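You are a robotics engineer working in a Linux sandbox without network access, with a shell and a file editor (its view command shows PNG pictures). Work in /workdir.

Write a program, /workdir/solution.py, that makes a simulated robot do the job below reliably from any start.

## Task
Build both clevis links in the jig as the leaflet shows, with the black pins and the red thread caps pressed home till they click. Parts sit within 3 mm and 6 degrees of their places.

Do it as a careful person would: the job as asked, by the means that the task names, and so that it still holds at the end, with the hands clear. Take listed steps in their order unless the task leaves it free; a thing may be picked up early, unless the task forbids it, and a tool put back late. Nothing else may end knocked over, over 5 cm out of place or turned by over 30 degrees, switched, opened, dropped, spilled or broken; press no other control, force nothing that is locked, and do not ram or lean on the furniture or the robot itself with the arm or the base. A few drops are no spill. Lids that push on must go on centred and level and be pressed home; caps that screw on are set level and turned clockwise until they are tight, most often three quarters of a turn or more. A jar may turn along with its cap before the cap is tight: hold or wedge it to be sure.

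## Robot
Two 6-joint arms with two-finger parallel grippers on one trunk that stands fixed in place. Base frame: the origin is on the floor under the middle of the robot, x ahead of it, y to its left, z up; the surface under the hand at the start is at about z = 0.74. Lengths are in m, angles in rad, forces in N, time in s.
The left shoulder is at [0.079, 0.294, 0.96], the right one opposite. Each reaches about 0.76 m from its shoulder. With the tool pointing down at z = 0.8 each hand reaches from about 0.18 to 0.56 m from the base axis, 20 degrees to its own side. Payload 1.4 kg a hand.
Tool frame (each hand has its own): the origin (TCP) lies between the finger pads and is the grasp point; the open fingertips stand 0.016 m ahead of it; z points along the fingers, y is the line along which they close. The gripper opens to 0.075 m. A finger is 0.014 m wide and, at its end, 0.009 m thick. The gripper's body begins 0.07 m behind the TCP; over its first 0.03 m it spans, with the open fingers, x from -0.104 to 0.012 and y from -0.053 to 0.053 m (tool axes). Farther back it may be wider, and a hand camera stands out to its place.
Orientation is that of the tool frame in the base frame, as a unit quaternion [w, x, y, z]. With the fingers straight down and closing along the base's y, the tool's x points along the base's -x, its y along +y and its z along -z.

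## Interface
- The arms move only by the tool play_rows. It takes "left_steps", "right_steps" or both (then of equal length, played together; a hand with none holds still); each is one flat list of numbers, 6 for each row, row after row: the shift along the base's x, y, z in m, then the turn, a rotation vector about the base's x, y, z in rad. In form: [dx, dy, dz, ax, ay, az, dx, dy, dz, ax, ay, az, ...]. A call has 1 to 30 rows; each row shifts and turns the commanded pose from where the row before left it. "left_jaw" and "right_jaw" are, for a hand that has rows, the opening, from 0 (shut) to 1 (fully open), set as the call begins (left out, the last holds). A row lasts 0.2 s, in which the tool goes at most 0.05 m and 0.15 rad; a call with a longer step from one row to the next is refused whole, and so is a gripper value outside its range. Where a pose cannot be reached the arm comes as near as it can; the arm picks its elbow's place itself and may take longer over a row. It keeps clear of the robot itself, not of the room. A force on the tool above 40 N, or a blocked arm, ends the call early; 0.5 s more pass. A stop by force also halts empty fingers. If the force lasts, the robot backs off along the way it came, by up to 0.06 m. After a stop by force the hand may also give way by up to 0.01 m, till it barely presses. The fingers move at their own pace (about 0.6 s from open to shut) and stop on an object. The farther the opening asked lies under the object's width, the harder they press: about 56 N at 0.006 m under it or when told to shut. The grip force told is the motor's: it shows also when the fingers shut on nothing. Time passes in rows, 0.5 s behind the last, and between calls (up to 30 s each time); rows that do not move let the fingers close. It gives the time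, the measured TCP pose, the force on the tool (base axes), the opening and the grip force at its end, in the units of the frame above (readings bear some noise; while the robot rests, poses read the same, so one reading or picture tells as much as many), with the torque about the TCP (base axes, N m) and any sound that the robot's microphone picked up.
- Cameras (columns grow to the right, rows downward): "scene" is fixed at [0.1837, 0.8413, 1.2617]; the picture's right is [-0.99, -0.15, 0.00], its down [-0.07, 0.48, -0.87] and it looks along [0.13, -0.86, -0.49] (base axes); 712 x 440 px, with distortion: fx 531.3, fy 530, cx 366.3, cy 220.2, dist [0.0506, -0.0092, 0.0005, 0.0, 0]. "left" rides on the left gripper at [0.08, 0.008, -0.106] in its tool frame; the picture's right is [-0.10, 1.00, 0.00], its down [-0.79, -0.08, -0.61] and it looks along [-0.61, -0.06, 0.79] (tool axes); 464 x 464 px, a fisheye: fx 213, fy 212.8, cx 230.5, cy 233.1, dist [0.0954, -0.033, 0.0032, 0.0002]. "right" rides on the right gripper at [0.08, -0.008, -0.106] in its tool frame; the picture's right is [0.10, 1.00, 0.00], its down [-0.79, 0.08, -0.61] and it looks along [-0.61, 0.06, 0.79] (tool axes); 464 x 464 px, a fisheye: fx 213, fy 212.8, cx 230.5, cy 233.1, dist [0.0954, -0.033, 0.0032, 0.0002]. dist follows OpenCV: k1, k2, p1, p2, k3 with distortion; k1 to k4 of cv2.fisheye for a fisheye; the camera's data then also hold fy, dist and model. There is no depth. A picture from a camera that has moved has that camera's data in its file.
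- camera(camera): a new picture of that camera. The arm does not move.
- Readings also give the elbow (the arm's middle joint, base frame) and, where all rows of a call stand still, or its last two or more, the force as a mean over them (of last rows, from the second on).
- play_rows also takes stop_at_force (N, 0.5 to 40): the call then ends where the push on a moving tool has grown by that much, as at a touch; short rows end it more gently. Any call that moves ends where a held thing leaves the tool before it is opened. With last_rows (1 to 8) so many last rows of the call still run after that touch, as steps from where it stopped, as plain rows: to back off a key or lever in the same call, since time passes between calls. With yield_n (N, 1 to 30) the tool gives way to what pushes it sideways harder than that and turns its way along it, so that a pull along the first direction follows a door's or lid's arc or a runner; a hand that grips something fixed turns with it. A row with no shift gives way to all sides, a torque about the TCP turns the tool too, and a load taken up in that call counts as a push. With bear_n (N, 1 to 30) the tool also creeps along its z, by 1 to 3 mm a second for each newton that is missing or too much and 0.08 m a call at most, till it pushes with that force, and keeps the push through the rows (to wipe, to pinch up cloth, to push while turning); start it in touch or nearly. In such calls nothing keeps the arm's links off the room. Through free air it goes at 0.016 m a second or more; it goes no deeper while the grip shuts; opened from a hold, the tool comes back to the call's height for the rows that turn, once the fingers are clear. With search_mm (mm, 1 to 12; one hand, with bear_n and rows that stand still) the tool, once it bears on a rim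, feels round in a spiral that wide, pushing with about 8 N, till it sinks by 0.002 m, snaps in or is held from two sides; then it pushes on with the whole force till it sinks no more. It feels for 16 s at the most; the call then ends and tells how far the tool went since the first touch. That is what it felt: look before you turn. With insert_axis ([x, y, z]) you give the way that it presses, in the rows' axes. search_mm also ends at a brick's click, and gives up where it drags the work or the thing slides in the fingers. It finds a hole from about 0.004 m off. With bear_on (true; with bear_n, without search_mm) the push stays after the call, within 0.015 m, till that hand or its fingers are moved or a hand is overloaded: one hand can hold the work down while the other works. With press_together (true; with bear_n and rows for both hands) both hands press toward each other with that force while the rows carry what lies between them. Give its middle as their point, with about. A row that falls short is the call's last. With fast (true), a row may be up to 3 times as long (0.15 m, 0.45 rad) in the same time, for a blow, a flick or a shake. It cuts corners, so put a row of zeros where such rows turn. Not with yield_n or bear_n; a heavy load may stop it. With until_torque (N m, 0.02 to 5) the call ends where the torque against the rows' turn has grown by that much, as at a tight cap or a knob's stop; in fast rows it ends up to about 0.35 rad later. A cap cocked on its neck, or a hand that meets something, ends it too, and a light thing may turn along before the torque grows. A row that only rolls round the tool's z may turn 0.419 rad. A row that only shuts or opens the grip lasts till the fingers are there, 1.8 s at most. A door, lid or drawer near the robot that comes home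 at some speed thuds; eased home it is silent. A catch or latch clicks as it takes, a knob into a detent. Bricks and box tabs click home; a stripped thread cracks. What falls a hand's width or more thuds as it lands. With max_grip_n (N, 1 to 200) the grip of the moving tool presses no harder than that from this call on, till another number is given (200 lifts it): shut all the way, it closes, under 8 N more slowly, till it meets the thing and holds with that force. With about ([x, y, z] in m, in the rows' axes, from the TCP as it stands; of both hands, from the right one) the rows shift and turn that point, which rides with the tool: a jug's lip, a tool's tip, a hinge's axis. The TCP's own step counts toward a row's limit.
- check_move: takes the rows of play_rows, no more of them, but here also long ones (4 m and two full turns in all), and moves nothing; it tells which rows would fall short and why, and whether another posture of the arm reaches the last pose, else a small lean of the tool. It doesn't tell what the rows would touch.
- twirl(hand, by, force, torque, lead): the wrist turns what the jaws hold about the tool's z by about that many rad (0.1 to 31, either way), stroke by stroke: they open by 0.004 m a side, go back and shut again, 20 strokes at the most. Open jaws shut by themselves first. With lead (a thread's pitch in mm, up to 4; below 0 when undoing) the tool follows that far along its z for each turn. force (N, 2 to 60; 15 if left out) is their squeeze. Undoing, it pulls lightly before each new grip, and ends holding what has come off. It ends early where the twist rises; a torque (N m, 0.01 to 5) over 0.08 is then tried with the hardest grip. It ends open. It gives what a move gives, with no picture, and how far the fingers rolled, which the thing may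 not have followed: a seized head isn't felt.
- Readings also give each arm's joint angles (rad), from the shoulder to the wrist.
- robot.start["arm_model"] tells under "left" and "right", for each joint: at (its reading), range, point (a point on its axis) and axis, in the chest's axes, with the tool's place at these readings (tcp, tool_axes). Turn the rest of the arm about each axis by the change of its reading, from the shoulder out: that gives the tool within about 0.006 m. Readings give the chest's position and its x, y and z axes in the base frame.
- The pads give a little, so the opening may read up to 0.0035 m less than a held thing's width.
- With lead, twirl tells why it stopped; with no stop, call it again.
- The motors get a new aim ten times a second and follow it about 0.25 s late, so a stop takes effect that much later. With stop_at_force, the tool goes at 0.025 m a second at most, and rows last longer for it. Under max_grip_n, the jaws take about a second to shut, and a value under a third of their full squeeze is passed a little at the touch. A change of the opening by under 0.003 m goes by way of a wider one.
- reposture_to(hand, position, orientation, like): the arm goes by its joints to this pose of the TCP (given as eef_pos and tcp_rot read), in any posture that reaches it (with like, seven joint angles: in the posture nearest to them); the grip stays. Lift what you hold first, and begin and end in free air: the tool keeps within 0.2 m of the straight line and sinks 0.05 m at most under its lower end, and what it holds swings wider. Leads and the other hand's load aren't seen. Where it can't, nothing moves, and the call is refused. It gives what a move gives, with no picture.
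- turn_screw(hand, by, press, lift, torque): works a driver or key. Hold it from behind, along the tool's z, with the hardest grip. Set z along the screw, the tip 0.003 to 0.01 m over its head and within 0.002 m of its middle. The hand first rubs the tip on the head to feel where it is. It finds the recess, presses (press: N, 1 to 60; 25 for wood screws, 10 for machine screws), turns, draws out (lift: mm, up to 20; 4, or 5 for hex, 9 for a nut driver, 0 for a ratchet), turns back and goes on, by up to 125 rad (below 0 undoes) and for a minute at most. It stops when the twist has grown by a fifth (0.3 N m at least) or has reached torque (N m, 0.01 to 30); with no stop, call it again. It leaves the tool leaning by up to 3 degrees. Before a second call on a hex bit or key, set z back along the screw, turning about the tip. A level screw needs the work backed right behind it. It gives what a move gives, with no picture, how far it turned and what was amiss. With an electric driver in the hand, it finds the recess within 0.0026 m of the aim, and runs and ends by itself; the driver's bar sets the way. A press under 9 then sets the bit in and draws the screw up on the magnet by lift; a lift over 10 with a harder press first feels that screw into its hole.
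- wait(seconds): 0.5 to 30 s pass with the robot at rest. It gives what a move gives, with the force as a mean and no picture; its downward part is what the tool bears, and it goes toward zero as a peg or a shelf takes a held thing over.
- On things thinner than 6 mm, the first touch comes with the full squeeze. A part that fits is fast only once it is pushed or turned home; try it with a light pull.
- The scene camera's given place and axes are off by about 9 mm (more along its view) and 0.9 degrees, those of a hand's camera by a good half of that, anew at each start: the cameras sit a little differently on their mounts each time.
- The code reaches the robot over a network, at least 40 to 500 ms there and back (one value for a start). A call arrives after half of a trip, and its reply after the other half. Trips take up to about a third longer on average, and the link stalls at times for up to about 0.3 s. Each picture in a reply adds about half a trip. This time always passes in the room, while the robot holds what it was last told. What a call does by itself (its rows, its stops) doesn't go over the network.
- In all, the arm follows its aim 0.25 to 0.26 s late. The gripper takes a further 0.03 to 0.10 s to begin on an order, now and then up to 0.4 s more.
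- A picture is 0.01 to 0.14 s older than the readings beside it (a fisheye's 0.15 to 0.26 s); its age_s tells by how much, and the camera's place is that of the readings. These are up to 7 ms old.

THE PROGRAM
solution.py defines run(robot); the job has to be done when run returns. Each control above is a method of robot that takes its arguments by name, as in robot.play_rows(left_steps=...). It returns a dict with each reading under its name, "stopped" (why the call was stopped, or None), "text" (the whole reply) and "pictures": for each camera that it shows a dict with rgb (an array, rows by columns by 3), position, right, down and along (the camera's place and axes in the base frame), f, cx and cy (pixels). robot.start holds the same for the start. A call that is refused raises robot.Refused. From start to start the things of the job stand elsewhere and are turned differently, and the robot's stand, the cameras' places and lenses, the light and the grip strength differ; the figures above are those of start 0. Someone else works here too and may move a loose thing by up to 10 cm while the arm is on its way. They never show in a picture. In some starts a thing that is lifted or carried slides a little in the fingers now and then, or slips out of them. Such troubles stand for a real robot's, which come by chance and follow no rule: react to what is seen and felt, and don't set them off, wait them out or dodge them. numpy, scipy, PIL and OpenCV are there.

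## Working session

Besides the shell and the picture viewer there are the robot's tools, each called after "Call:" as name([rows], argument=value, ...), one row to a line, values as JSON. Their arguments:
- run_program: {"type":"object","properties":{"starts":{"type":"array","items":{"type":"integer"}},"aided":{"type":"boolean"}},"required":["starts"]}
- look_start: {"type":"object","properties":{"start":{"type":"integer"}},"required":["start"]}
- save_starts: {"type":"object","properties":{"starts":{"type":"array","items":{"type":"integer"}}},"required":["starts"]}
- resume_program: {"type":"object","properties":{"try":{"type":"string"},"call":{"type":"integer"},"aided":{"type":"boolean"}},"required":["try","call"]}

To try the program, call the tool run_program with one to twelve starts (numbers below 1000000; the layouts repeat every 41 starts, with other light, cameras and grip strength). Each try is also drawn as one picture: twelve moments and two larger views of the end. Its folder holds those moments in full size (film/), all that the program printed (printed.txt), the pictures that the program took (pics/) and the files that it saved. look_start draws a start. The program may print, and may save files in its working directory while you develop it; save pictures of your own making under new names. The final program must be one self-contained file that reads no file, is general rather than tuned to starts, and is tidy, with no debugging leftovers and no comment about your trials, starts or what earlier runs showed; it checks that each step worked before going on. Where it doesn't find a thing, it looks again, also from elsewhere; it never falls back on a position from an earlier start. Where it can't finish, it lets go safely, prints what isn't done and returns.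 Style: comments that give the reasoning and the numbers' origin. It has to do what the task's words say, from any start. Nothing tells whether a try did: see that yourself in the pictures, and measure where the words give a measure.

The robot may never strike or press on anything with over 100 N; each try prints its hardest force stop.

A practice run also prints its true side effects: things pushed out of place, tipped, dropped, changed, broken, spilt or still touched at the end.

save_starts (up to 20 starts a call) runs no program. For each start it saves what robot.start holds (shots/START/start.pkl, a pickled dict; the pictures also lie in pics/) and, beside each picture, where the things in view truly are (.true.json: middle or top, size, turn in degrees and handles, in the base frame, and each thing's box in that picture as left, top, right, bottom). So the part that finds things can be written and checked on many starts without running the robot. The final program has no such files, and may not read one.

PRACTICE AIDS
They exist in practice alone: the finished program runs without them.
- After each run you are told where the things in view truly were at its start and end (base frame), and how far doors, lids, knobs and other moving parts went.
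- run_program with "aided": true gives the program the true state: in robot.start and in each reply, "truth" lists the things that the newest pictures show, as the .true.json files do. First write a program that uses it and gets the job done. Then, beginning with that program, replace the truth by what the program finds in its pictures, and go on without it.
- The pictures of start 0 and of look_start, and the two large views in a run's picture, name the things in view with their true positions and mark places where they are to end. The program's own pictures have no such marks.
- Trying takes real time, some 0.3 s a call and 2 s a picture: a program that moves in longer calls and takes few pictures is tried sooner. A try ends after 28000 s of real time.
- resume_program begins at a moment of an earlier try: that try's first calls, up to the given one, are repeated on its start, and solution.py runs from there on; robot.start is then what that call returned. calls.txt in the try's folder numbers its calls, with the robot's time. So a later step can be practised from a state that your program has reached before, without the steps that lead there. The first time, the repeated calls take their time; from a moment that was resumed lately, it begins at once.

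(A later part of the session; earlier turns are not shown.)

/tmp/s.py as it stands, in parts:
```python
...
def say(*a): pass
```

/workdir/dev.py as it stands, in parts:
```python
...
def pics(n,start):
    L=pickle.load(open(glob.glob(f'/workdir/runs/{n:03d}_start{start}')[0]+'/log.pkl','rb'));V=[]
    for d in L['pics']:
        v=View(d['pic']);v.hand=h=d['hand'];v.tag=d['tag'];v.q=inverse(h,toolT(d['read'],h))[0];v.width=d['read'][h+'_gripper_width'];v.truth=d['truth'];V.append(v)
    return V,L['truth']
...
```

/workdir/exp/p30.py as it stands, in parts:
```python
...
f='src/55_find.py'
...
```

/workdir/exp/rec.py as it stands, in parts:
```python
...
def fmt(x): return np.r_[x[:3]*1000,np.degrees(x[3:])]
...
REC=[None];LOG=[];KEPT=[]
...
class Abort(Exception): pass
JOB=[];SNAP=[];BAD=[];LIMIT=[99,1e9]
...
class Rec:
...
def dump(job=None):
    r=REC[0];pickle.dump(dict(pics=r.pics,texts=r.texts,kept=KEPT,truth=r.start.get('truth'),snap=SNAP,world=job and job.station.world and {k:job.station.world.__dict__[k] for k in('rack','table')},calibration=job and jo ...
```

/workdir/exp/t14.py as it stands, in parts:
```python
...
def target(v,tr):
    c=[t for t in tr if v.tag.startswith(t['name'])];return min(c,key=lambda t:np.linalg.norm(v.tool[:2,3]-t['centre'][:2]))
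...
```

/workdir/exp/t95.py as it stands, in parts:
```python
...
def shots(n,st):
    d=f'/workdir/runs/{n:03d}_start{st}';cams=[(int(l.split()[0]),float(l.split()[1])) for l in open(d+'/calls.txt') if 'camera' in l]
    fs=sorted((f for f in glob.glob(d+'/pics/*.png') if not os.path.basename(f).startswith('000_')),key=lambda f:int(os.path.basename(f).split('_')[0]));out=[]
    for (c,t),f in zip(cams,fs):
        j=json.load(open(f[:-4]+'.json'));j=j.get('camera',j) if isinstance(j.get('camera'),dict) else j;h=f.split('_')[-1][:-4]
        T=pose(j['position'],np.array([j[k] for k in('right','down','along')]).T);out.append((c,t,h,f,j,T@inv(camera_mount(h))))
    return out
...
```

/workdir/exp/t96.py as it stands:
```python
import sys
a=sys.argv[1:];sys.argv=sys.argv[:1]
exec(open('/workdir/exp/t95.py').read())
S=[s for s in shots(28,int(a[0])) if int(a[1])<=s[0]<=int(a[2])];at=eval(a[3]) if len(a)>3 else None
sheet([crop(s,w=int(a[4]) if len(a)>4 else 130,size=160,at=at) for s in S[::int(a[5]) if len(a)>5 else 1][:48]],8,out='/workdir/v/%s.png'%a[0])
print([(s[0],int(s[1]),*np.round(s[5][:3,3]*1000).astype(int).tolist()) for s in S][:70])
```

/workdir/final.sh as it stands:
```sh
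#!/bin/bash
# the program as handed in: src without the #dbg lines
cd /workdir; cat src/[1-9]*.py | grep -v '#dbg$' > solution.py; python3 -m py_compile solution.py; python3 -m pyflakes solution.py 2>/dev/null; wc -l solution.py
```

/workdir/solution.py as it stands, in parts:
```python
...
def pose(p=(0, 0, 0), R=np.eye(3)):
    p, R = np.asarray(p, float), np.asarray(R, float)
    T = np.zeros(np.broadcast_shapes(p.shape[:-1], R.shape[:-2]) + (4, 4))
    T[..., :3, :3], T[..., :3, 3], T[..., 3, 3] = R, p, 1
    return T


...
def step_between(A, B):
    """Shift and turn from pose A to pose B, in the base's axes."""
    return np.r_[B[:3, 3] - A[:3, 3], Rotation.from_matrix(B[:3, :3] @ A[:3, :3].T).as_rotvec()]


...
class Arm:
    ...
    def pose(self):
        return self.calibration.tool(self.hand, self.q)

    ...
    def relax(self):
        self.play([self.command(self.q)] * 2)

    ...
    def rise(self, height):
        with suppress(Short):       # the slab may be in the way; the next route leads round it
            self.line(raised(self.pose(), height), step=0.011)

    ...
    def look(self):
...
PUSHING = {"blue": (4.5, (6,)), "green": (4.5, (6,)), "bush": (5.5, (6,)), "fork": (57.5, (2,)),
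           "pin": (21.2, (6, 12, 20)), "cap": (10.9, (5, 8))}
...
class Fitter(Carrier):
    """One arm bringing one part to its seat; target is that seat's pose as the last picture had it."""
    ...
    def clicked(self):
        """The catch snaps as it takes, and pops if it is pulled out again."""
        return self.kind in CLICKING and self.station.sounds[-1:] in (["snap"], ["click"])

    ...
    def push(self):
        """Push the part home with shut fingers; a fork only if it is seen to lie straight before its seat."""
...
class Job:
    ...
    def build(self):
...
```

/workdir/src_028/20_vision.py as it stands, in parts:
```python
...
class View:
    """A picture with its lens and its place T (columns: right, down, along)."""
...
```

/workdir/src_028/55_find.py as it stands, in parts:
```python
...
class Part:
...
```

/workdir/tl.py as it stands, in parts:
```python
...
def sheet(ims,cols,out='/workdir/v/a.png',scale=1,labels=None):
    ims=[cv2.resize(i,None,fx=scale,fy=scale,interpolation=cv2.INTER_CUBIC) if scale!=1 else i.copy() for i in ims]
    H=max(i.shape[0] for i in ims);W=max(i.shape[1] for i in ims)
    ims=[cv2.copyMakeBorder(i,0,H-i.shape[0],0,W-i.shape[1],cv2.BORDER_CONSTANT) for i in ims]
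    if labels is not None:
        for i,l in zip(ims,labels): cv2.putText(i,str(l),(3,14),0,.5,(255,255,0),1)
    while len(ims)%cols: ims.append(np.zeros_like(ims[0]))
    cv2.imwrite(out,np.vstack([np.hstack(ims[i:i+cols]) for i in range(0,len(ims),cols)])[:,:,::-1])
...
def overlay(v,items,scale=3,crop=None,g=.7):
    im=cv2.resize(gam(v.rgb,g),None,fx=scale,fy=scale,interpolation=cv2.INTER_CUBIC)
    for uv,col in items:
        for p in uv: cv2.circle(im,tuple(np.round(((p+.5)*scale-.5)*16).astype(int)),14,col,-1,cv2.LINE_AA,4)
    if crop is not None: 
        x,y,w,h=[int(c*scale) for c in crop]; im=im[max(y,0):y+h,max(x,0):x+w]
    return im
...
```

View /workdir/v/202.png

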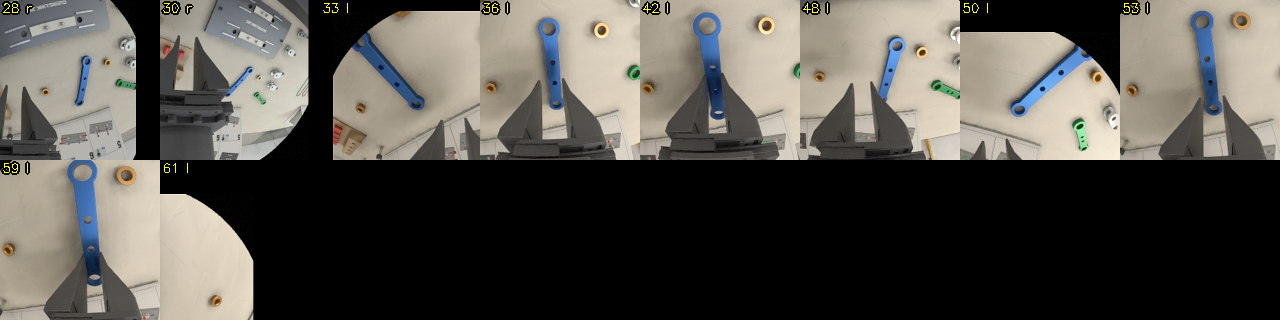

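```bash
cd /workdir; cat src/70_skills*; cat exp/e13.py; for s in 202 205; do awk '$1>=33 && $1<=62 {printf "%s:%s%s ", $1,$2,($4=="camera"?"C":"")}' runs/028_start$s/calls.txt; echo; done; python3 exp/t96.py 205 30 76 "(.38,.04,.745)" 330
```

```text
# ---------------------------------------------------------------- picking a part up and putting it down

class Load:
    """A part in a hand; H is its pose in the tool frame."""

    def __init__(self, part, H, tool):
        self.shape, self.H, self.prior, self.match = part.shape, H, H, 0.0
        # The pads centre it and square it. How high it lay is known least well.
        level = tool[:3, :3].T @ np.c_[unit(np.cross(tool[:3, 1], UP)), tool[:3, 1], UP]
        self.cov = (spread((0.8, 0.3, 0.8), 0, H[:3, :3].T @ level)
                    + self.scatter(0, (1, 1.2, 1.5 if part.kind in NESTS else 1)))
        along = act(inv(H), PAD)[0]
        if part.kind in NESTS and abs(along) > 0.04:        # held by an eye, a bar may swing about it
            self.cov += spread(0, (0, 0, 7), about=(along, 0, 0))

    def scatter(self, shift, turn):
        """A covariance from deviations along the tool's axes."""
        G = inv(self.H)
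        return spread(shift, turn, G[:3, :3], act(G, PAD))

    def refit(self, view, screens=()):
        """Measure how the part lies in the fingers; False if it should show but does not. Its distance from
        the camera hardly shows, so the fit starts from how it was gripped, unless it has clearly slid since."""
        if SLAB.hides(view.T[:3, 3], act(view.tool, [PAD]), 8 * MM)[0]:
            return True
        found = fit(view, self.shape, view.tool @ self.prior, self.cov, screens, 500)
        say("held", fmt(step_between(self.H, inv(view.tool) @ found.T)), "m%.2f s%.2f l%d" % (found.match, found.support, found.length))  #dbg
        if found.match < max(self.match - 0.15, 0.6):
            slid = fit(view, self.shape, view.tool @ self.H, self.scatter((3, 0.5, 3), (3, 7, 3)), screens, 3000)
            say("SLID?", fmt(step_between(self.H, inv(view.tool) @ slid.T)), "m%.2f>%.2f s%.2f>%.2f" % (found.match, slid.match, found.support, slid.support))  #dbg
            if slid.match + slid.support > found.match + found.support + 0.25:
                found, self.prior = slid, inv(view.tool) @ slid.T
        if found.match > 0.45:
            self.H, self.match = inv(view.tool) @ found.T, found.match
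        keep(view, self.shape, view.tool @ self.H, "held", screens)  #dbg
        return found.match > 0.45 or not found.length

    def shift(self, by):
        """Take the part to lie farther by this vector (tool axes) than the pictures had it."""
        self.H, self.prior = pose(by) @ self.H, pose(by) @ self.prior

    def points(self):
        return act(self.H, np.vstack(self.shape.corners)[::3])


class Carrier:
    """One arm moving one part."""

    def __init__(self, station, move):
        self.station, self.world, self.move = station, station.world, move
        self.part, self.kind = move.part, move.part.kind
        self.arm = station.use(move.hand)
        self.load = self.picked_at = self.turn = None

    def opening(self, T):
        return self.move.width + spare(self.kind, T)

    def first_look(self, hover, opening):
        """A picture of the part along another line than from the pose hover, if it can be with the wrist as there."""
        station, middle, room = self.station, self.part.middle(), self.world.room(self.part)
        T, sights, dislike = station.lookouts(middle, np.vstack([hover[None, :3, :3], LOOKING]), opening, room)
        parallax = np.arccos(np.clip(sights @ unit(middle - act(hover, EYE)), -1, 1)) / DEG
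        turn = np.linalg.norm(T[:, :3, :3] - hover[:3, :3], axis=(1, 2))
        best = station.best_of(T, dislike + np.maximum(40 - parallax, 0) / 10 + turn, opening, room, [self.arm.hand])
        say("lookout", best and ypr(T[best[1]]), best and "parallax %.0f steep %.0f" % (parallax[best[1]], np.arccos(-sights[best[1], 2]) / DEG))  #dbg
        self.arm.travel(T[best[1]] if best else self.arm.aloft(raised(hover, 0.05), 0), self.world.room(), opening)
        return self.arm.look()

    def approach(self):
        """Go up to the part; returns its pose as the hand sees it, or None if the plan no longer holds."""
        arm, world, move, part = self.arm, self.world, self.move, self.part
        opening, planned, fallen = self.opening(part.T), part.T, len(world.fallen_on([part]))
        first = self.first_look(part.T @ move.G @ HOVER, opening)
        world.notice([first], around(part.middle(), 0.09 if self.kind in NESTS else 0.06))
        keep(first, part.shape, part.T, "hover")  #dbg
        say("first", fmt(step_between(planned, part.T)), part.seen_in is first)  #dbg
        if part not in world.loose or part.seen_in is not first or part.T[:3, 2] @ planned[:3, 2] < 0:
            return None
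        if len(world.fallen_on([part])) > fallen:
            return None
        T, room = part.T @ move.G, world.room(part)
        if not np.isfinite(pose_costs(world.calibration, room, arm.hand, raised(T, 3 * MM)[None], opening)[0]):
            return None
        arm.travel(raised(T @ HOVER, 0.02), world.room())
        arm.line(T @ HOVER, step=0.01)
        # Away from the jig the hand's height over the table is known to only some 1.6 mm, so the part's distance is
        # also taken from where the two lines of sight cross. The move between the pictures is good to 1.2 mm.
        seen, cov = part.T, on_table(self.kind, part.T, 3, 2, lift=1.6)
        around_it = [(shape, at, 0) for shape, at in world.things(part)[1:]]
        for view in (first, arm.look()):
            found = fit(view, part.shape, seen, cov, around_it, 800)
            keep(view, part.shape, found.T, "hover")  #dbg
            say("hover", fmt(step_between(part.T, found.T)), "m%.2f s%.2f l%d" % (found.match, found.support, found.length))  #dbg
            should_show = found.length > 40 and not SLAB.hides(view.T[:3, 3], part.middle()[None], 0.02)[0]
            if found.match > (0.4 if move.rough else 0.5):
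                seen, cov = found.T, found.cov + spread(1.2, 0.3)
            elif should_show and view is not first:
                return None         # it has been moved meanwhile
        return seen

    def pick(self, seen):
        arm, move, part = self.arm, self.move, self.part
        T, room = seen @ move.G, self.world.room(part)
        clearance = room.gap(room.tight, fingers(part.T @ move.G, self.opening(seen)))
        arm.line(T @ pose((0, 0, -0.028)), raised(T @ pose((0, 0, -0.015)), 5 * MM), step=0.011)
        # The pads give about a millimetre. A cap that reads wider has been caught together with the rack's ribs.
        widest = move.width + (0 if self.kind == "cap" else 2 * MM)
        for higher in (0, 2.5 * MM):
            if higher:
                arm.grip(self.opening(seen))
            if not arm.settle(raised(T, higher), (1.5, 1.5, 1), clearance):
                raise Trouble(f"the fingers do not get down to the {self.kind}")
            # Shutting, the pads move the part only along their own y and square it to themselves.
            missed = untwist(inv(arm.pose()) @ T) * (1, 0, 1, 0, 1, 0)
            arm.grip(0)
            say("width", arm.width / MM, move.width / MM, fmt(missed))  #dbg
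            if arm.width < widest:
                break
        if not (5 * MM if move.rough else move.width - 4 * MM) < arm.width < widest:
            raise Trouble(f"the fingers did not get the {self.kind}")
        self.load, self.picked_at = Load(part, twist(missed) @ inv(move.G), T), arm.pose()
        self.world.loose.remove(part)
        self.station.handled.add(self.kind)
        free = pose(part.way_out) @ arm.pose()
        arm.line(free, lifted(free), step=0.005 if part.way_out.any() else 0.012)
        if not move.rough and not self.load.refit(arm.look()):
            raise Trouble(f"the {self.kind} does not lie in the fingers as it should")

    def holding(self):
        return self.load is not None and self.arm.width > 5 * MM

    def tool_for(self, T, shift=(0, 0, 0)):
        """The tool's pose that puts the part at T, shifted by so many mm in that frame."""
        return T @ pose(np.multiply(shift, MM)) @ self.turn @ inv(self.load.H)

    def cost_of(self, place, room):
        """The cost of bringing the part there as it is held now, and the best turn of it."""
        grips = Grips([(inv(self.load.H), self.move.width, 0)], GRIPS[self.kind].turns[:1 if self.move.rough else None])
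        cost, turn = grip_costs(self.world, room, self.arm.hand, self.kind, place.way, grips, False)
        return cost[0], turn[0] if np.isfinite(cost[0]) else self.move.turn

    def carry(self, place):
        """Take the part to the start of its way in."""
        room = self.world.room()
        self.turn = self.cost_of(place, room)[1]
        self.arm.travel(self.tool_for(place.way[0]), room, load=self.load.points())

    def let_go(self):
        self.part.T, self.load = self.arm.pose() @ self.load.H, None
        self.arm.grip(self.opening(self.part.T))
        self.arm.rise(0.02)

    def set_down(self, tool, T):
        """Lower the part until it rests at T, and leave it there; tool is the tool's pose for that."""
        self.arm.line(raised(tool, 4 * MM), step=0.008, learn=0.5)
        self.arm.line(raised(tool, -3.5 * MM), step=0.003, learn=0)
        self.arm.relax()
        self.let_go()
        self.part.T, self.part.way_out = T, np.zeros(3)
        self.world.loose.append(self.part)

    def put_down(self, place):
        self.carry(place)
        if not self.move.rough:
            self.load.refit(self.arm.look())
        self.set_down(self.tool_for(place.way[-1]), place.way[-1] @ self.turn)

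    def put_back(self):
        """Lay the part where it came from; but on a free spot if it came out of the jig, or from so far
        that the least push would take it out of reach."""
        room = self.world.room()
        elsewhere = self.part.way_out.any() or self.part.T[0, 3] > 0.58 and not self.move.rough
        places = stopovers(self.world, room, self.kind) if elsewhere else []
        costs = [self.cost_of(place, room)[0] + place.cost for place in places]
        if places and (np.isfinite(min(costs)) or self.part.way_out.any()):
            self.put_down(places[np.argmin(costs)])
        else:
            self.arm.travel(lifted(self.picked_at), room, load=self.load.points())
            self.set_down(self.picked_at, self.part.T)

    def withdraw(self):
        """Open the empty fingers and draw them up."""
        arm, self.load = self.arm, None
        arm.grip(max(arm.width + 0.004, self.opening(self.part.T)))
        arm.rise(0.025)
def run(robot):
    robot=Rec(robot);job=Job(robot);t0=time.time();JOB.append(job);LIMIT[:]=7,2100
    try: job.build()
    except Abort: print('ABORT')
    except Exception as e: say(traceback.format_exc()[-1200:]);print(repr(e)[:200])
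    try: job.leave();job.station.view_of(job.station.calibration.jig()[:3,3],0);job.station.park()
    except Exception as e: print(repr(e)[:100])
    say('UNDONE',job.undone())
    dump(job);print('undone',len(job.undone()),'bad',len(BAD),'wall %.0f'%(time.time()-t0))
33:83.8C 34:87.4 35:89.0 36:89.3C 37:91.2 38:94.4 39:96.0 40:97.4 41:99.0 42:99.3C 43:102.0 44:103.3 45:104.7 46:106.4 47:108.9 48:109.2C 49:117.5 50:117.8C 51:123.1 52:124.7 53:125.0C 54:126.9 55:130.2 56:131.6 57:133.0 58:134.6 59:134.9C 60:139.8 61:140.1C 62:143.5 
33:77.6 34:78.8 35:79.0C 36:80.6 37:83.6 38:85.0 39:86.3 40:87.7 41:87.8C 42:90.3 43:91.3 44:92.6 45:94.0 46:98.4 47:98.5C 48:122.8 49:122.9C 50:130.9 51:131.0C 52:141.1 53:141.2C 54:148.6 55:148.7C 56:155.1 57:155.2C 58:158.4 59:159.7 60:159.8C 61:164.3 62:164.4C 
[(30, 41, 311, 140, 902), (32, 74, 353, -55, 814), (35, 79, 366, 48, 790), (41, 87, 366, 48, 777), (47, 98, 308, 89, 823), (49, 122, 425, 112, 871), (51, 131, 354, 110, 824), (53, 141, 350, 116, 823), (55, 148, 352, 105, 825), (57, 155, 267, -54, 817), (60, 159, 355, 20, 792), (62, 164, 364, 52, 824), (64, 170, 362, 58, 825), (66, 180, 333, 38, 810), (69, 184, 449, 8, 795), (75, 192, 444, 4, 778)]
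```

View /workdir/v/205.png

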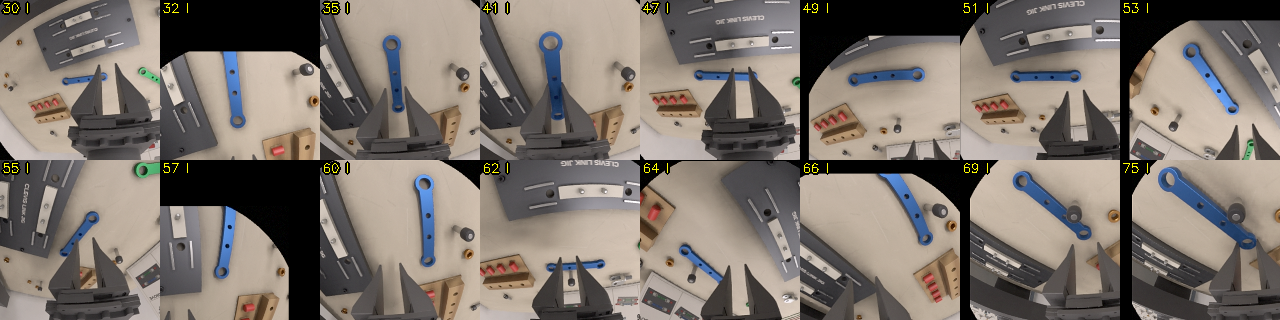

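```bash
cd /workdir; cat > exp/e15.py <<'E'
_sb=step_before
def step_before(seat): return _sb(seat) if seat[1]=='blue' and seat[2] in (0,-1) else ('never',)
_finish=Fitter.finish
def tell(f,tag):
    f.arm.look()
    say('TRUTH',tag,f.station.sounds,[(t['name'][:9],t['centre'],t['yaw'],t['tilt']) for t in REC[0].pics[-1]['truth'] or [] if abs(t['centre'][0]-f.target[0,3])<.02 and t['centre'][2]>.76])
def other(seat):
    o=JOB[0].tried[seat];o.part=Part(o.kind,o.target.copy());o.left_at=4;o.push()
def probe(f):
    f.left_at=4
    def plain(): f.push()
    def pressing(forces):
        def press(tool,point,_):
            for F in forces:
                if not f.clicked():
                    f.arm.press(tool,np.array(F,float),point);say('press',F,fmt(step_between(tool,f.arm.pose())),f.station.sounds)
            f.arm.relax()
        f.press=press
        try: f.push()
        finally: del f.press
    def wiggle(): pressing([(0,0,-8),(5,0,-10),(-5,0,-10),(0,5,-10),(0,-5,-10),(0,0,-10)])
    def bar():
        PUSHING['blue']=(4.5,(6,12));other(('blue','blue',0));pressing([(0,0,-6),(0,0,-12)])
    def fork():
        PUSHING['fork']=(57.5,(2,5));other(('fork','blue',-1));pressing([(0,0,-6),(0,0,-12)])
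    def hard(): pressing([(0,0,-20),(0,0,-28),(0,0,-35)])
    tell(f,'start')
    for step in (plain,wiggle,bar,fork,hard):
        try: step()
        except Trouble as t:
            say('probe trouble',t);f.arm.relax();f.arm.rise(.03)
        tell(f,step.__name__)
        if f.clicked(): print('clicked after',step.__name__);return
    print('no click')
def finish(self):
    if self.kind!='pin': return _finish(self)
    if self.clicked(): print('clicked at once')
    else: probe(self)
    raise Abort()
Fitter.finish=finish
def run(robot):
    robot=Rec(robot);job=Job(robot);t0=time.time();JOB.append(job);LIMIT[:]=9,620
    try: job.build()
    except Abort: pass
    except Exception as e: say(traceback.format_exc()[-1200:]);print(repr(e)[:200])
    dump(job);print('bad',BAD,'wall %.0f'%(time.time()-t0))
E
./build.sh exp/e15.py; python3 -c "import ast;ast.parse(open('solution.py').read())"; grep -n "^class Part" -A14 src/55_find.py
```

```text
192:class Part:
193-    def __init__(self, kind, T):
194-        self.kind, self.T, self.shape = kind, T, SHAPES[kind]
195-        self.seen_in = None                 # the picture that last showed it
196-        self.way_out = np.zeros(3)          # if it is stuck halfway in its seat, the shift that frees it
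197-        self.failures = 0
198-        self.sure = 0.0                     # how much speaks for a cap's being this way round
199-
200-    def turn_round(self):
201-        self.T, self.sure = self.T @ pose(R=rot(0, np.pi)), abs(self.sure)
202-
203-    def middle(self):
204-        return act(self.T, PATCH_MIDDLE.get(self.kind, (0, 0, 0)))
205-
206-    def floor(self):
```

Call:
run_program(starts=[202,205], aided=true)

```text
start 202: the program ran to its end; ended at 305 s after 147 calls; force stops 0; side effects: none; picture: runs/030_start202/film.png
truly, at the start (base frame, m): blue link bar middle [0.44, 0.105, 0.745], turned 168.0 degrees; bronze bush middle [0.328, -0.211, 0.745], turned 34.0 degrees; steel clevis fork middle [0.18, 0.294, 0.752], turned 101.0 degrees; bronze bush middle [0.326, -0.317, 0.745], turned 170.0 degrees; steel clevis fork middle [0.262, 0.263, 0.752], turned 90.0 degrees; green link bar middle [0.498, 0.281, 0.745], turned -114.0 degrees; bronze bush middle [0.399, 0.18, 0.745], turned -69.0 degrees; steel clevis fork middle [0.359, 0.264, 0.752], turned 102.0 degrees; bronze bush middle [0.431, 0.002, 0.745], turned 144.0 degrees; steel clevis fork middle [0.42, 0.291, 0.752], turned 84.0 degrees; black lock pin middle [0.536, -0.131, 0.761], turned 31.0 degrees; red thread cap middle [0.397, -0.126, 0.754], turned -93.0 degrees; black lock pin middle [0.24, -0.231, 0.761], turned 98.0 degrees; red thread cap middle [0.395, -0.165, 0.754], turned -93.0 degrees; black lock pin middle [0.187, -0.329, 0.761], turned 168.0 degrees; red thread cap middle [0.393, -0.205, 0.754], turned -93.0 degrees
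truly, at the end (base frame, m): blue link bar middle [0.285, 0.05, 0.763], turned 90.0 degrees; bronze bush middle [0.328, -0.211, 0.745], turned 34.0 degrees; bronze bush middle [0.326, -0.317, 0.745], turned 170.0 degrees; steel clevis fork middle [0.262, 0.263, 0.752], turned 90.0 degrees; green link bar middle [0.549, 0.28, 0.745], turned -120.0 degrees; bronze bush middle [0.285, -0.01, 0.764], turned -162.0 degrees; steel clevis fork middle [0.359, 0.264, 0.752], turned 102.0 degrees; bronze bush middle [0.431, 0.002, 0.745], turned 144.0 degrees; steel clevis fork middle [0.285, -0.033, 0.764], turned -90.0 degrees; black lock pin middle [0.536, -0.131, 0.761], turned 31.0 degrees; red thread cap middle [0.397, -0.126, 0.754], turned -93.0 degrees; black lock pin middle [0.24, -0.231, 0.761], turned 98.0 degrees; red thread cap middle [0.395, -0.165, 0.754], turned -93.0 degrees; black lock pin middle [0.187, -0.329, 0.761], turned 168.0 degrees; red thread cap middle [0.393, -0.205, 0.754], turned -93.0 degrees; black lock pin middle [0.285, -0.01, 0.768], turned -60.0 degrees
clicked at once
bad [] wall 458

start 205: the program ran to its end; ended at 273 s after 153 calls; force stops 0; side effects: none; picture: runs/030_start205/film.png
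truly, at the start (base frame, m): blue link bar middle [0.372, 0.054, 0.745], turned 81.0 degrees; bronze bush middle [0.304, -0.301, 0.745], turned 137.0 degrees; steel clevis fork middle [0.191, 0.321, 0.752], turned 68.0 degrees; bronze bush middle [0.187, -0.113, 0.745], turned -112.0 degrees; steel clevis fork middle [0.246, 0.347, 0.752], turned 87.0 degrees; green link bar middle [0.433, 0.268, 0.745], turned -134.0 degrees; bronze bush middle [0.505, 0.005, 0.745], turned 39.0 degrees; steel clevis fork middle [0.319, 0.361, 0.752], turned 128.0 degrees; bronze bush middle [0.266, -0.254, 0.745], turned 100.0 degrees; steel clevis fork middle [0.52, 0.208, 0.752], turned 98.0 degrees; black lock pin middle [0.317, -0.229, 0.761], turned 64.0 degrees; red thread cap middle [0.422, -0.078, 0.754], turned -86.0 degrees; black lock pin middle [0.473, 0.057, 0.761], turned -113.0 degrees; red thread cap middle [0.425, -0.118, 0.754], turned -86.0 degrees; black lock pin middle [0.591, -0.053, 0.748], turned 142.0 degrees; red thread cap middle [0.427, -0.158, 0.754], turned -86.0 degrees
truly, at the end (base frame, m): blue link bar middle [0.285, 0.1, 0.763], turned 90.0 degrees; bronze bush middle [0.304, -0.301, 0.745], turned 137.0 degrees; steel clevis fork middle [0.191, 0.321, 0.752], turned 68.0 degrees; bronze bush middle [0.187, -0.113, 0.745], turned -112.0 degrees; steel clevis fork middle [0.246, 0.347, 0.752], turned 87.0 degrees; green link bar middle [0.433, 0.268, 0.745], turned -134.0 degrees; steel clevis fork middle [0.319, 0.361, 0.752], turned 128.0 degrees; bronze bush middle [0.266, -0.254, 0.745], turned 100.0 degrees; steel clevis fork middle [0.285, 0.017, 0.764], turned -90.0 degrees; black lock pin middle [0.317, -0.229, 0.761], turned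 64.0 degrees; red thread cap middle [0.422, -0.078, 0.754], turned -86.0 degrees; black lock pin middle [0.285, 0.04, 0.768], turned -172.0 degrees; red thread cap middle [0.425, -0.118, 0.754], turned -86.0 degrees; black lock pin middle [0.591, -0.053, 0.748], turned 142.0 degrees; red thread cap middle [0.427, -0.158, 0.754], turned -86.0 degrees; black lock pin middle [0.603, -0.207, 0.748], turned -86.0 degrees
clicked at once
bad [] wall 421
```

```bash
cd /workdir; ./final.sh >/dev/null; for s in 202 205; do grep -v "spot\|jig m\|settle" runs/030_start$s/log.txt | cut -c1-150 | sed -n '1,32p'; echo ...; grep -v "spot\|jig m\|settle" runs/030_start$s/log.txt | cut -c1-150 | tail -12; echo =====; done
```

```text
  30   47 orient [ 0.4 -0.13 0.76] 9.00 -0.04 True
  30   47 orient [ 0.39 -0.17 0.76] 9.00 -0.04 True
  30   47 orient [ 0.39 -0.21 0.76] 9.00 -0.04 True
  30   47 orient [ 0.39 -0.25 0.76] 9.00 0.05 True
  30   47 found ['blue', 'green', 'bush', 'bush', 'bush', 'bush', 'fork', 'fork', 'fork', 'pin', 'pin', 'pin', 'pin', 'cap', 'cap', 'cap', 'cap']
  30   47 MOVE ('blue', 'blue', 0) left cost 1.4 w18 [0.44 0.1 0.74] -11/4/1  direct
  31   80 lookout -30/0/20 parallax 38 steep 36
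  33   84 first [-1.71 -2.59 0. -0.51 0.05 0.05] True
  36   89 hover [-0.04 -0.07 -0.07 -0.36 -0.04 0.09] m0.85 s0.76 l638
  36   89 hover [ 0.62 2.08 0.55 0.41 0.23 -0.45] m0.97 s0.85 l655
  40   97 width 16.70 17.50 [-1.37 -0. 0.38 -0. -0.11 0. ]
  42   99 held [-0.03 -0.63 0.02 -0.78 0.78 0.3 ] m0.93 s0.79 l450
  44  104 held [ 0.12 0.15 -0.68 0.22 0.46 -0.15] m0.98 s0.78 l462
  46  108 held [-0.02 -0.01 0.04 0. -0.07 0.02] m0.98 s0.78 l462
  46  108 line_up [ 0.26 -0.67 0.12] [-0.05 0.1 0.04]
  47  110 advance [0. 0. 1.3] [0.21 0.75 1.74] []
  48  112 press 2 [-0.87 0.34 1.26 0.35 0.16 -0.03] []
  52  116 SEATED m0.98 s0.81 l537 [ 0.15 0.3 0.31 -0.08 0.37 0.33] [1.78 1.78]
  52  116 HOME ('blue', 'blue', 0)
  52  116 MOVE ('bush', 'blue', -1) left cost 0.0 w20 [0.4 0.18 0.75] -10/0/0  direct
  52  116 lookout -10/0/0 parallax 42 steep 27
  54  122 first [ 0.24 0.75 0. -0.03 -0.04 -0. ] True
  57  128 hover [ 0.03 0.05 0.09 -0.03 -0.04 0. ] m0.92 s0.72 l117
  57  128 hover [-0.3 0.94 -0.22 -0.05 0.06 0. ] m0.83 s0.62 l121
  61  137 width 19.00 20.00 [-0.68 -0. 0.34 -0. 0.2 -0. ]
  63  138 held [ 0.18 -0. 0.01 -0.02 -0.4 0.03] m0.73 s0.44 l123
  65  144 held [-0.26 0.1 -0.12 -0.16 -0.21 -0. ] m0.83 s0.59 l125
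  65  144 base m0.79 l754 [-0.02 0.58 0.12 0.34 0.02 0.15] blue
  68  147 held [ 0.03 -0.12 0.04 -0.07 0.12 -0.01] m0.86 s0.65 l126
  68  147 base m0.78 l761 [ 0.1 0.52 0.1 0.31 -0.09 0.21] blue
  68  147 GAUGE gap 0.6 tips 5.8 dip 0.86 [-0.12 -0.44 -0.58]
  71  153 held [-0.1 -0.12 -0.01 0.28 -0.28 0.02] m0.74 s0.62 l123
...
 136  286 base m0.69 l326 [-1.55 0.2 -0.01 -0.06 -0.07 0.45] fork
 136  286 GAUGE gap 1.8 tips 36.2 dip 0.85 [1.44 1.62 0.75]
 139  292 held [-0.06 -0.22 -0.14 0.6 -0.31 -0.03] m0.89 s0.63 l125
 139  292 base m0.74 l590 [ 0.48 0.27 -0.03 0.07 -0.02 0.2 ] blue
 139  292 base m0.72 l273 [-1.08 0.17 0. 0.01 -0.06 0.35] fork
 139  292 line_up [ 0.09 -0.35 -1.12] [-0.75 0.53 -0.08]
 140  294 advance [ 0. 0. 23.7] [ 0.6 -0.04 21.74] []
 141  296 advance [ 0. 0. 23.7] [ 0.43 0.13 23.09] []
 142  297 advance [ 0. 0. 13.7] [-0.47 -0.3 13.78] []
 143  299 advance [0 0 2] [0.09 0.36 2.31] []
 144  301 TEXT ['heard: snap']
 144  301 press 5 [-1.23 -1.34 -1.15 -0.32 -0.08 -0.19] ['snap']
=====
  30   40 orient [ 0.43 -0.16 0.76] 9.00 0.17 True
  30   40 orient [ 0.43 -0.12 0.76] 9.00 0.16 True
  30   40 orient [ 0.43 -0.2 0.76] 9.00 0.17 True
  30   40 orient [ 0.42 -0.08 0.76] 9.00 0.16 True
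  30   40 found ['blue', 'green', 'bush', 'bush', 'bush', 'bush', 'fork', 'fork', 'fork', 'fork', 'pin', 'pin', 'pin', 'pin', 'cap', 'cap', 'cap', 'ca
  30   40 MOVE ('blue', 'blue', 0) left cost 0.0 w18 [0.37 0.05 0.74] -99/2/0  direct
  30   40 lookout -99/2/0 parallax 35 steep 7
  32   74 first [-1.58 -0.99 0. 0.28 0.09 -0.24] True
  35   78 hover [-0.01 -0.01 0.25 0.2 0.1 0. ] m1.00 s0.88 l475
  35   78 hover [-0.11 -0.37 0.3 -0.29 0.09 0.02] m0.97 s0.81 l570
  39   85 width 16.40 17.50 [ 0.62 -0. 1.61 -0. -0.15 0. ]
  41   87 held [-0.19 -0.02 -0.91 0.37 -0.34 0.13] m0.98 s0.80 l452
  43   90 held [ 0.09 0.14 -0.14 -0.4 0.39 -0.13] m0.99 s0.80 l459
  45   93 held [ 0. -0.04 0.04 0.17 0.01 0.04] m0.99 s0.79 l459
  45   93 line_up [-0.98 -0.37 0.02] [-0.07 0.35 -0.13]
  47   96 held [-0.01 0.02 0.01 -0.03 -0.13 -0. ] m0.98 s0.81 l459
  47   96 line_up [ 0.32 -0.75 -1.08] [-0.22 -0.06 0.14]
  49  100 held [ 0.01 0.01 -0.13 -0.13 -0.02 -0.01] m0.98 s0.79 l459
  49  100 line_up [-0.33 0.55 0.61] [ 0.01 -0.06 -0.11]
  50  102 advance [0. 0. 1.3] [ 0.92 -0.64 0.79] []
  51  103 press 2 [ 0.07 -0.19 0.8 0.07 0.01 -0.11] []
  55  107 SEATED m0.99 s0.82 l548 [ 0.11 -0.03 0.06 -0.43 0.57 -0.16] [1.81 1.81]
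  55  107 HOME ('blue', 'blue', 0)
  55  107 MOVE ('bush', 'blue', -1) left cost 0.2 w20 [0.5 0. 0.75] -140/0/0  direct
  55  107 lookout -140/0/0 parallax 42 steep 27
  57  111 rack m0.92 l394 [-2.39 0.51 0.61 0.54 0.59 0.04]
  57  111 first [ 0.32 1.35 0. 0.02 -0.02 0. ] True
  60  116 hover [-0.06 0.05 0.18 0.02 -0.02 0. ] m0.94 s0.82 l117
  60  116 hover [ 0.8 -0.54 -0.64 -0.03 0.05 0. ] m0.85 s0.67 l113
  70  136 width 18.40 20.00 [-0.46 -0. 2.64 0. -0. 0. ]
  72  137 held [ 0.53 -0.03 0.22 0.05 -0.36 0.01] m0.67 s0.51 l109
  74  140 held [ 0.02 0.06 0.04 -0.13 0.11 -0.02] m0.83 s0.61 l109
...
 143  258 base m0.70 l288 [-1.44 -0.06 0.06 -0.02 -0.11 -0.04] fork
 143  258 line_up [0.72 0.69 0.33] [ 0.67 -1. -0.28]
 145  262 held [ 0.01 0.03 0.01 -0.03 -0.02 0. ] m0.96 s0.59 l128
 145  262 base m0.79 l583 [-0.03 0.03 0.07 0.09 0. -0.17] blue
 145  262 base m0.64 l287 [-1.67 0.07 0.06 0.02 -0.1 -0.14] fork
 145  262 line_up [-0.61 0.43 0.37] [-0.06 -0.01 0.28]
 146  264 advance [ 0. 0. 23.7] [ 0.8 -0.58 23.21] []
 147  265 advance [ 0. 0. 23.7] [-0.49 -0.14 23.01] []
 148  266 advance [ 0. 0. 13.7] [ 0.11 -0.49 13.05] []
 149  268 advance [0 0 2] [0.17 0.14 2.02] []
 150  270 TEXT ['heard: snap']
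 150  270 press 5 [-1.37 -1.36 -0.99 -0.1 -0.01 -0.06] ['snap']
=====
```

```bash
cd /workdir; export OMP_NUM_THREADS=1; grep -H "TROUBLE" runs/02[0-7]_start*/log.txt | grep -i "slip\|left the\|leaves\|lost" | cut -c6-150 | head -30; cat > exp/t100.py <<'E'
import sys
sys.argv=sys.argv[:1]
exec(open('/workdir/exp/t95.py').read())
out=[]
for st,calls in ((202,(36,42,53,59)),(205,(35,41,69,75))):
    for s in shots(28,st):
        if s[0] in calls:
            im=np.array(Image.open(s[3]).convert('RGB')).astype(int)
            m=(im[...,2]-im[...,0]>45).astype(np.uint8);n,l,S,c=cv2.connectedComponentsWithStats(m);k=1+S[1:,4].argmax();x,y,w,h=S[k,:4]
            v=View(dict(s[4],rgb=im.astype(np.uint8)));W=max(w,h)*.62;ys,xs=np.nonzero(l==k);cx=xs[ys<y+W*.9].mean()
            out.append(overlay(v,[],390/W,(cx-W/2,y-5,W,W)))
sheet(out,4,out='/workdir/v/a.png')
E
python3 exp/t100.py
```

```text
020_start0/log.txt: 279  644 TROUBLE the right arm was stopped: stopped in row 20 (right hand): the held thing left the tool; the commanded pose 
022_start41/log.txt:  87  159 TROUBLE again the left arm was stopped: stopped in row 1 (left hand): the held thing left the tool; the commanded p
025_start100/log.txt: 209  341 TROUBLE the left arm was stopped: stopped in row 8 (left hand): the held thing left the tool; the commanded pose i
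025_start92/log.txt:  84  155 TROUBLE the left arm was stopped: stopped in row 6 (left hand): the held thing left the tool; the commanded pose is
026_start125/log.txt: 383  852 TROUBLE the bush has slipped out
026_start125/log.txt: 450 1028 TROUBLE the bush has slipped out
026_start125/log.txt: 519 1223 TROUBLE the bush has slipped out
026_start135/log.txt: 129  241 TROUBLE the right arm was stopped: stopped in row 14 (right hand): the held thing left the tool; the commanded pos
026_start143/log.txt: 113  255 TROUBLE again the left arm was stopped: stopped in row 5 (left hand): the held thing left the tool; the commanded 
026_start150/log.txt: 119  252 TROUBLE the left arm was stopped: stopped in row 10 (left hand): the held thing left the tool; the commanded pose 
027_start159/log.txt: 524 1191 TROUBLE again the left arm was stopped: stopped in row 2 (left hand): the held thing left the tool; the commanded 
027_start166/log.txt: 161  346 TROUBLE again the left arm was stopped: stopped in row 4 (left hand): the held thing left the tool; the commanded 
027_start193/log.txt: 471  934 TROUBLE the left arm was stopped: stopped in row 1 (left hand): the held thing left the tool; the commanded pose i
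```

View /workdir/v/a.png

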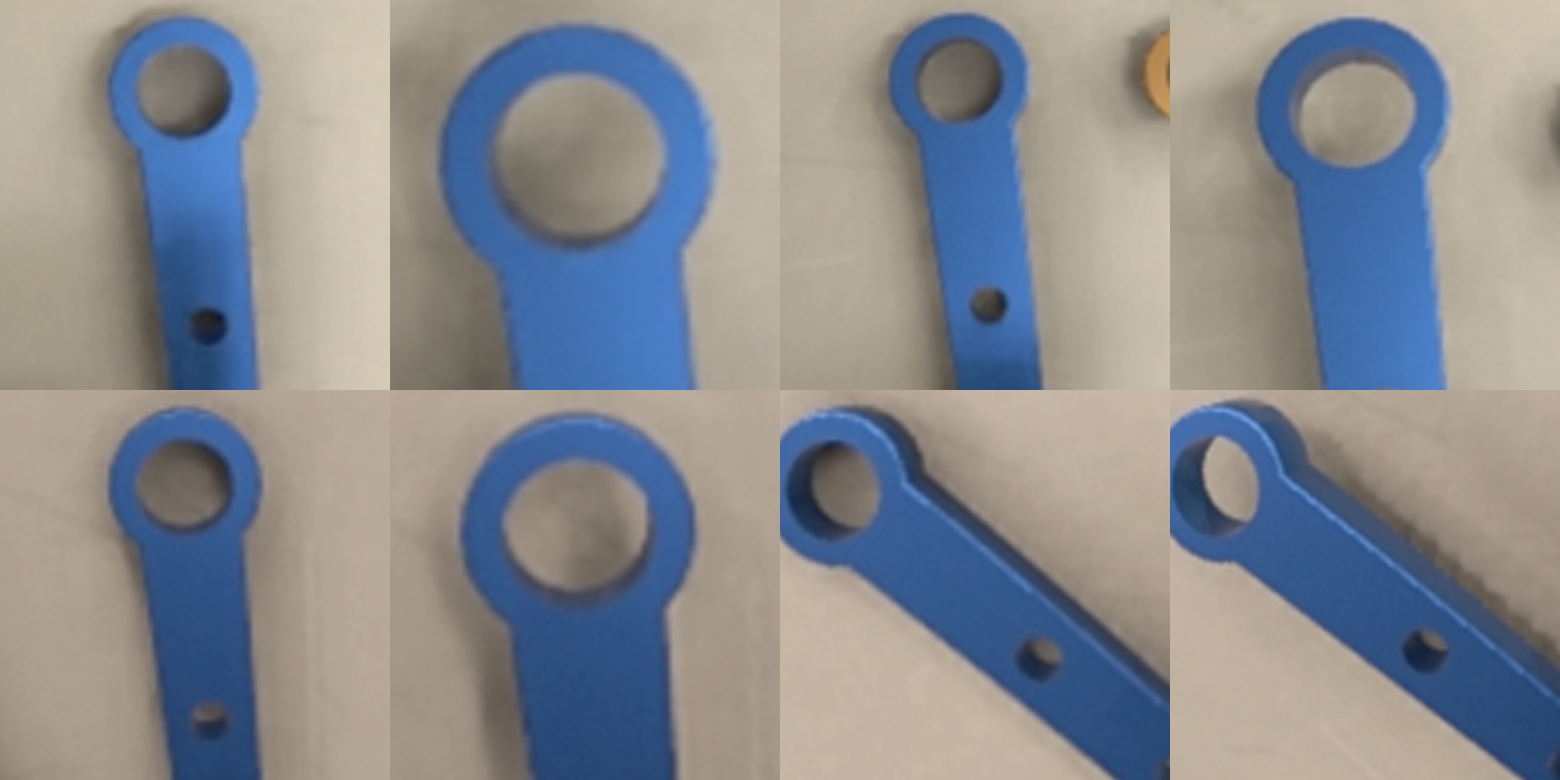

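```bash
cd /workdir; nproc; for r in 025 026 028; do for d in runs/${r}_start*; do a=$(stat -c %Y $d/solution.py); p=$(ls -t $d/pics | head -1); b=$(stat -c %Y $d/pics/$p); c=$(stat -c %Y $d/calls.txt); f=$(ls -tr $d/pics | head -1); e=$(stat -c %Y $d/pics/$f); echo -n "${d##*start}:$(tail -1 $d/calls.txt | cut -d' ' -f2)/$((b-e))/$((c-a)) "; done; echo; done; grep -n "failures" src/*.py | cut -c1-190
```

```text
2
100:1289.6/0/-1797882595 107:1251.3/0/-1797882631 120:1282.7/0/-1797882594 47:1266.4/0/-1797882628 58:1346.9/0/-1797882671 62:1294.8/0/-1797882673 67:1233.6/0/-1797882631 73:1222.0/0/-1797882676 76:1136.5/0/-1797882594 82:1192.8/0/-1797882629 92:1649.7/0/-1797882675 96:1168.2/0/-1797882594 
124:1222.3/0/-1797886867 125:1321.0/0/-1797886822 126:1318.1/0/-1797886780 131:1154.7/0/-1797886867 132:1227.6/0/-1797886825 134:1374.5/0/-1797886868 135:2122.9/0/-1797886779 136:1304.2/0/-1797886779 139:1151.8/0/-1797886864 143:1892.9/0/-1797886826 150:1327.2/0/-1797886779 157:1400.2/0/-1797886823 
200:1193.0/0/-1797903803 201:1184.6/0/-1797903766 202:7352.3/0/-1797903714 203:1218.2/0/-1797903805 204:1608.5/0/-1797903804 205:6244.7/0/-1797903805 206:1277.1/0/-1797903765 207:1716.5/0/-1797903716 208:1302.9/0/-1797903763 209:1516.2/0/-1797903714 210:1411.0/0/-1797903762 211:1246.3/0/-1797903715 
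src/55_find.py:197:        self.failures = 0
src/55_find.py:393:            part.seen_in, part.failures = view, max([other.failures for other in same], default=0)
src/60_plan.py:223:    return [part for part in world.loose if part.failures < 5 and part.covers(np.vstack(way), margin)]
src/60_plan.py:300:        take += np.where(np.min(shutting, 0) > 0, 0, np.inf) + min(part.failures, 3) * CHANCE.random(take.shape) / 2
src/60_plan.py:319:        # After failures chance has a say, so that the same grip is not tried over and over.
src/60_plan.py:320:        takes = [(cost + extra + min(part.failures, 3) * CHANCE.random(cost.shape), turn)
src/60_plan.py:335:        hard = [min(take.min(), 30) / 4 + 2 * part.failures for part, (take, _) in zip(parts, takes)]
src/60_plan.py:342:            awkward = (take.min() > 6 - 1.5 * parts[i].failures and not is_upright(self.kind, parts[i].T)
src/60_plan.py:343:                       or parts[i].failures >= 1 and is_perched(self.kind, parts[i].T))
src/65_look.py:135:                other.failures = part.failures + 1
src/75_fit.py:328:            part.failures += 1
src/80_job.py:66:                part.failures += 0.5
src/80_job.py:75:                    part.failures = -1
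src/80_job.py:85:                part.failures, part.sure = part.failures + 1, 9
src/80_job.py:129:                     for other in others if other.failures < 4)
src/80_job.py:160:                        if part.kind == kind and part.failures < 3 or part in obstacles(world, seats)]
```

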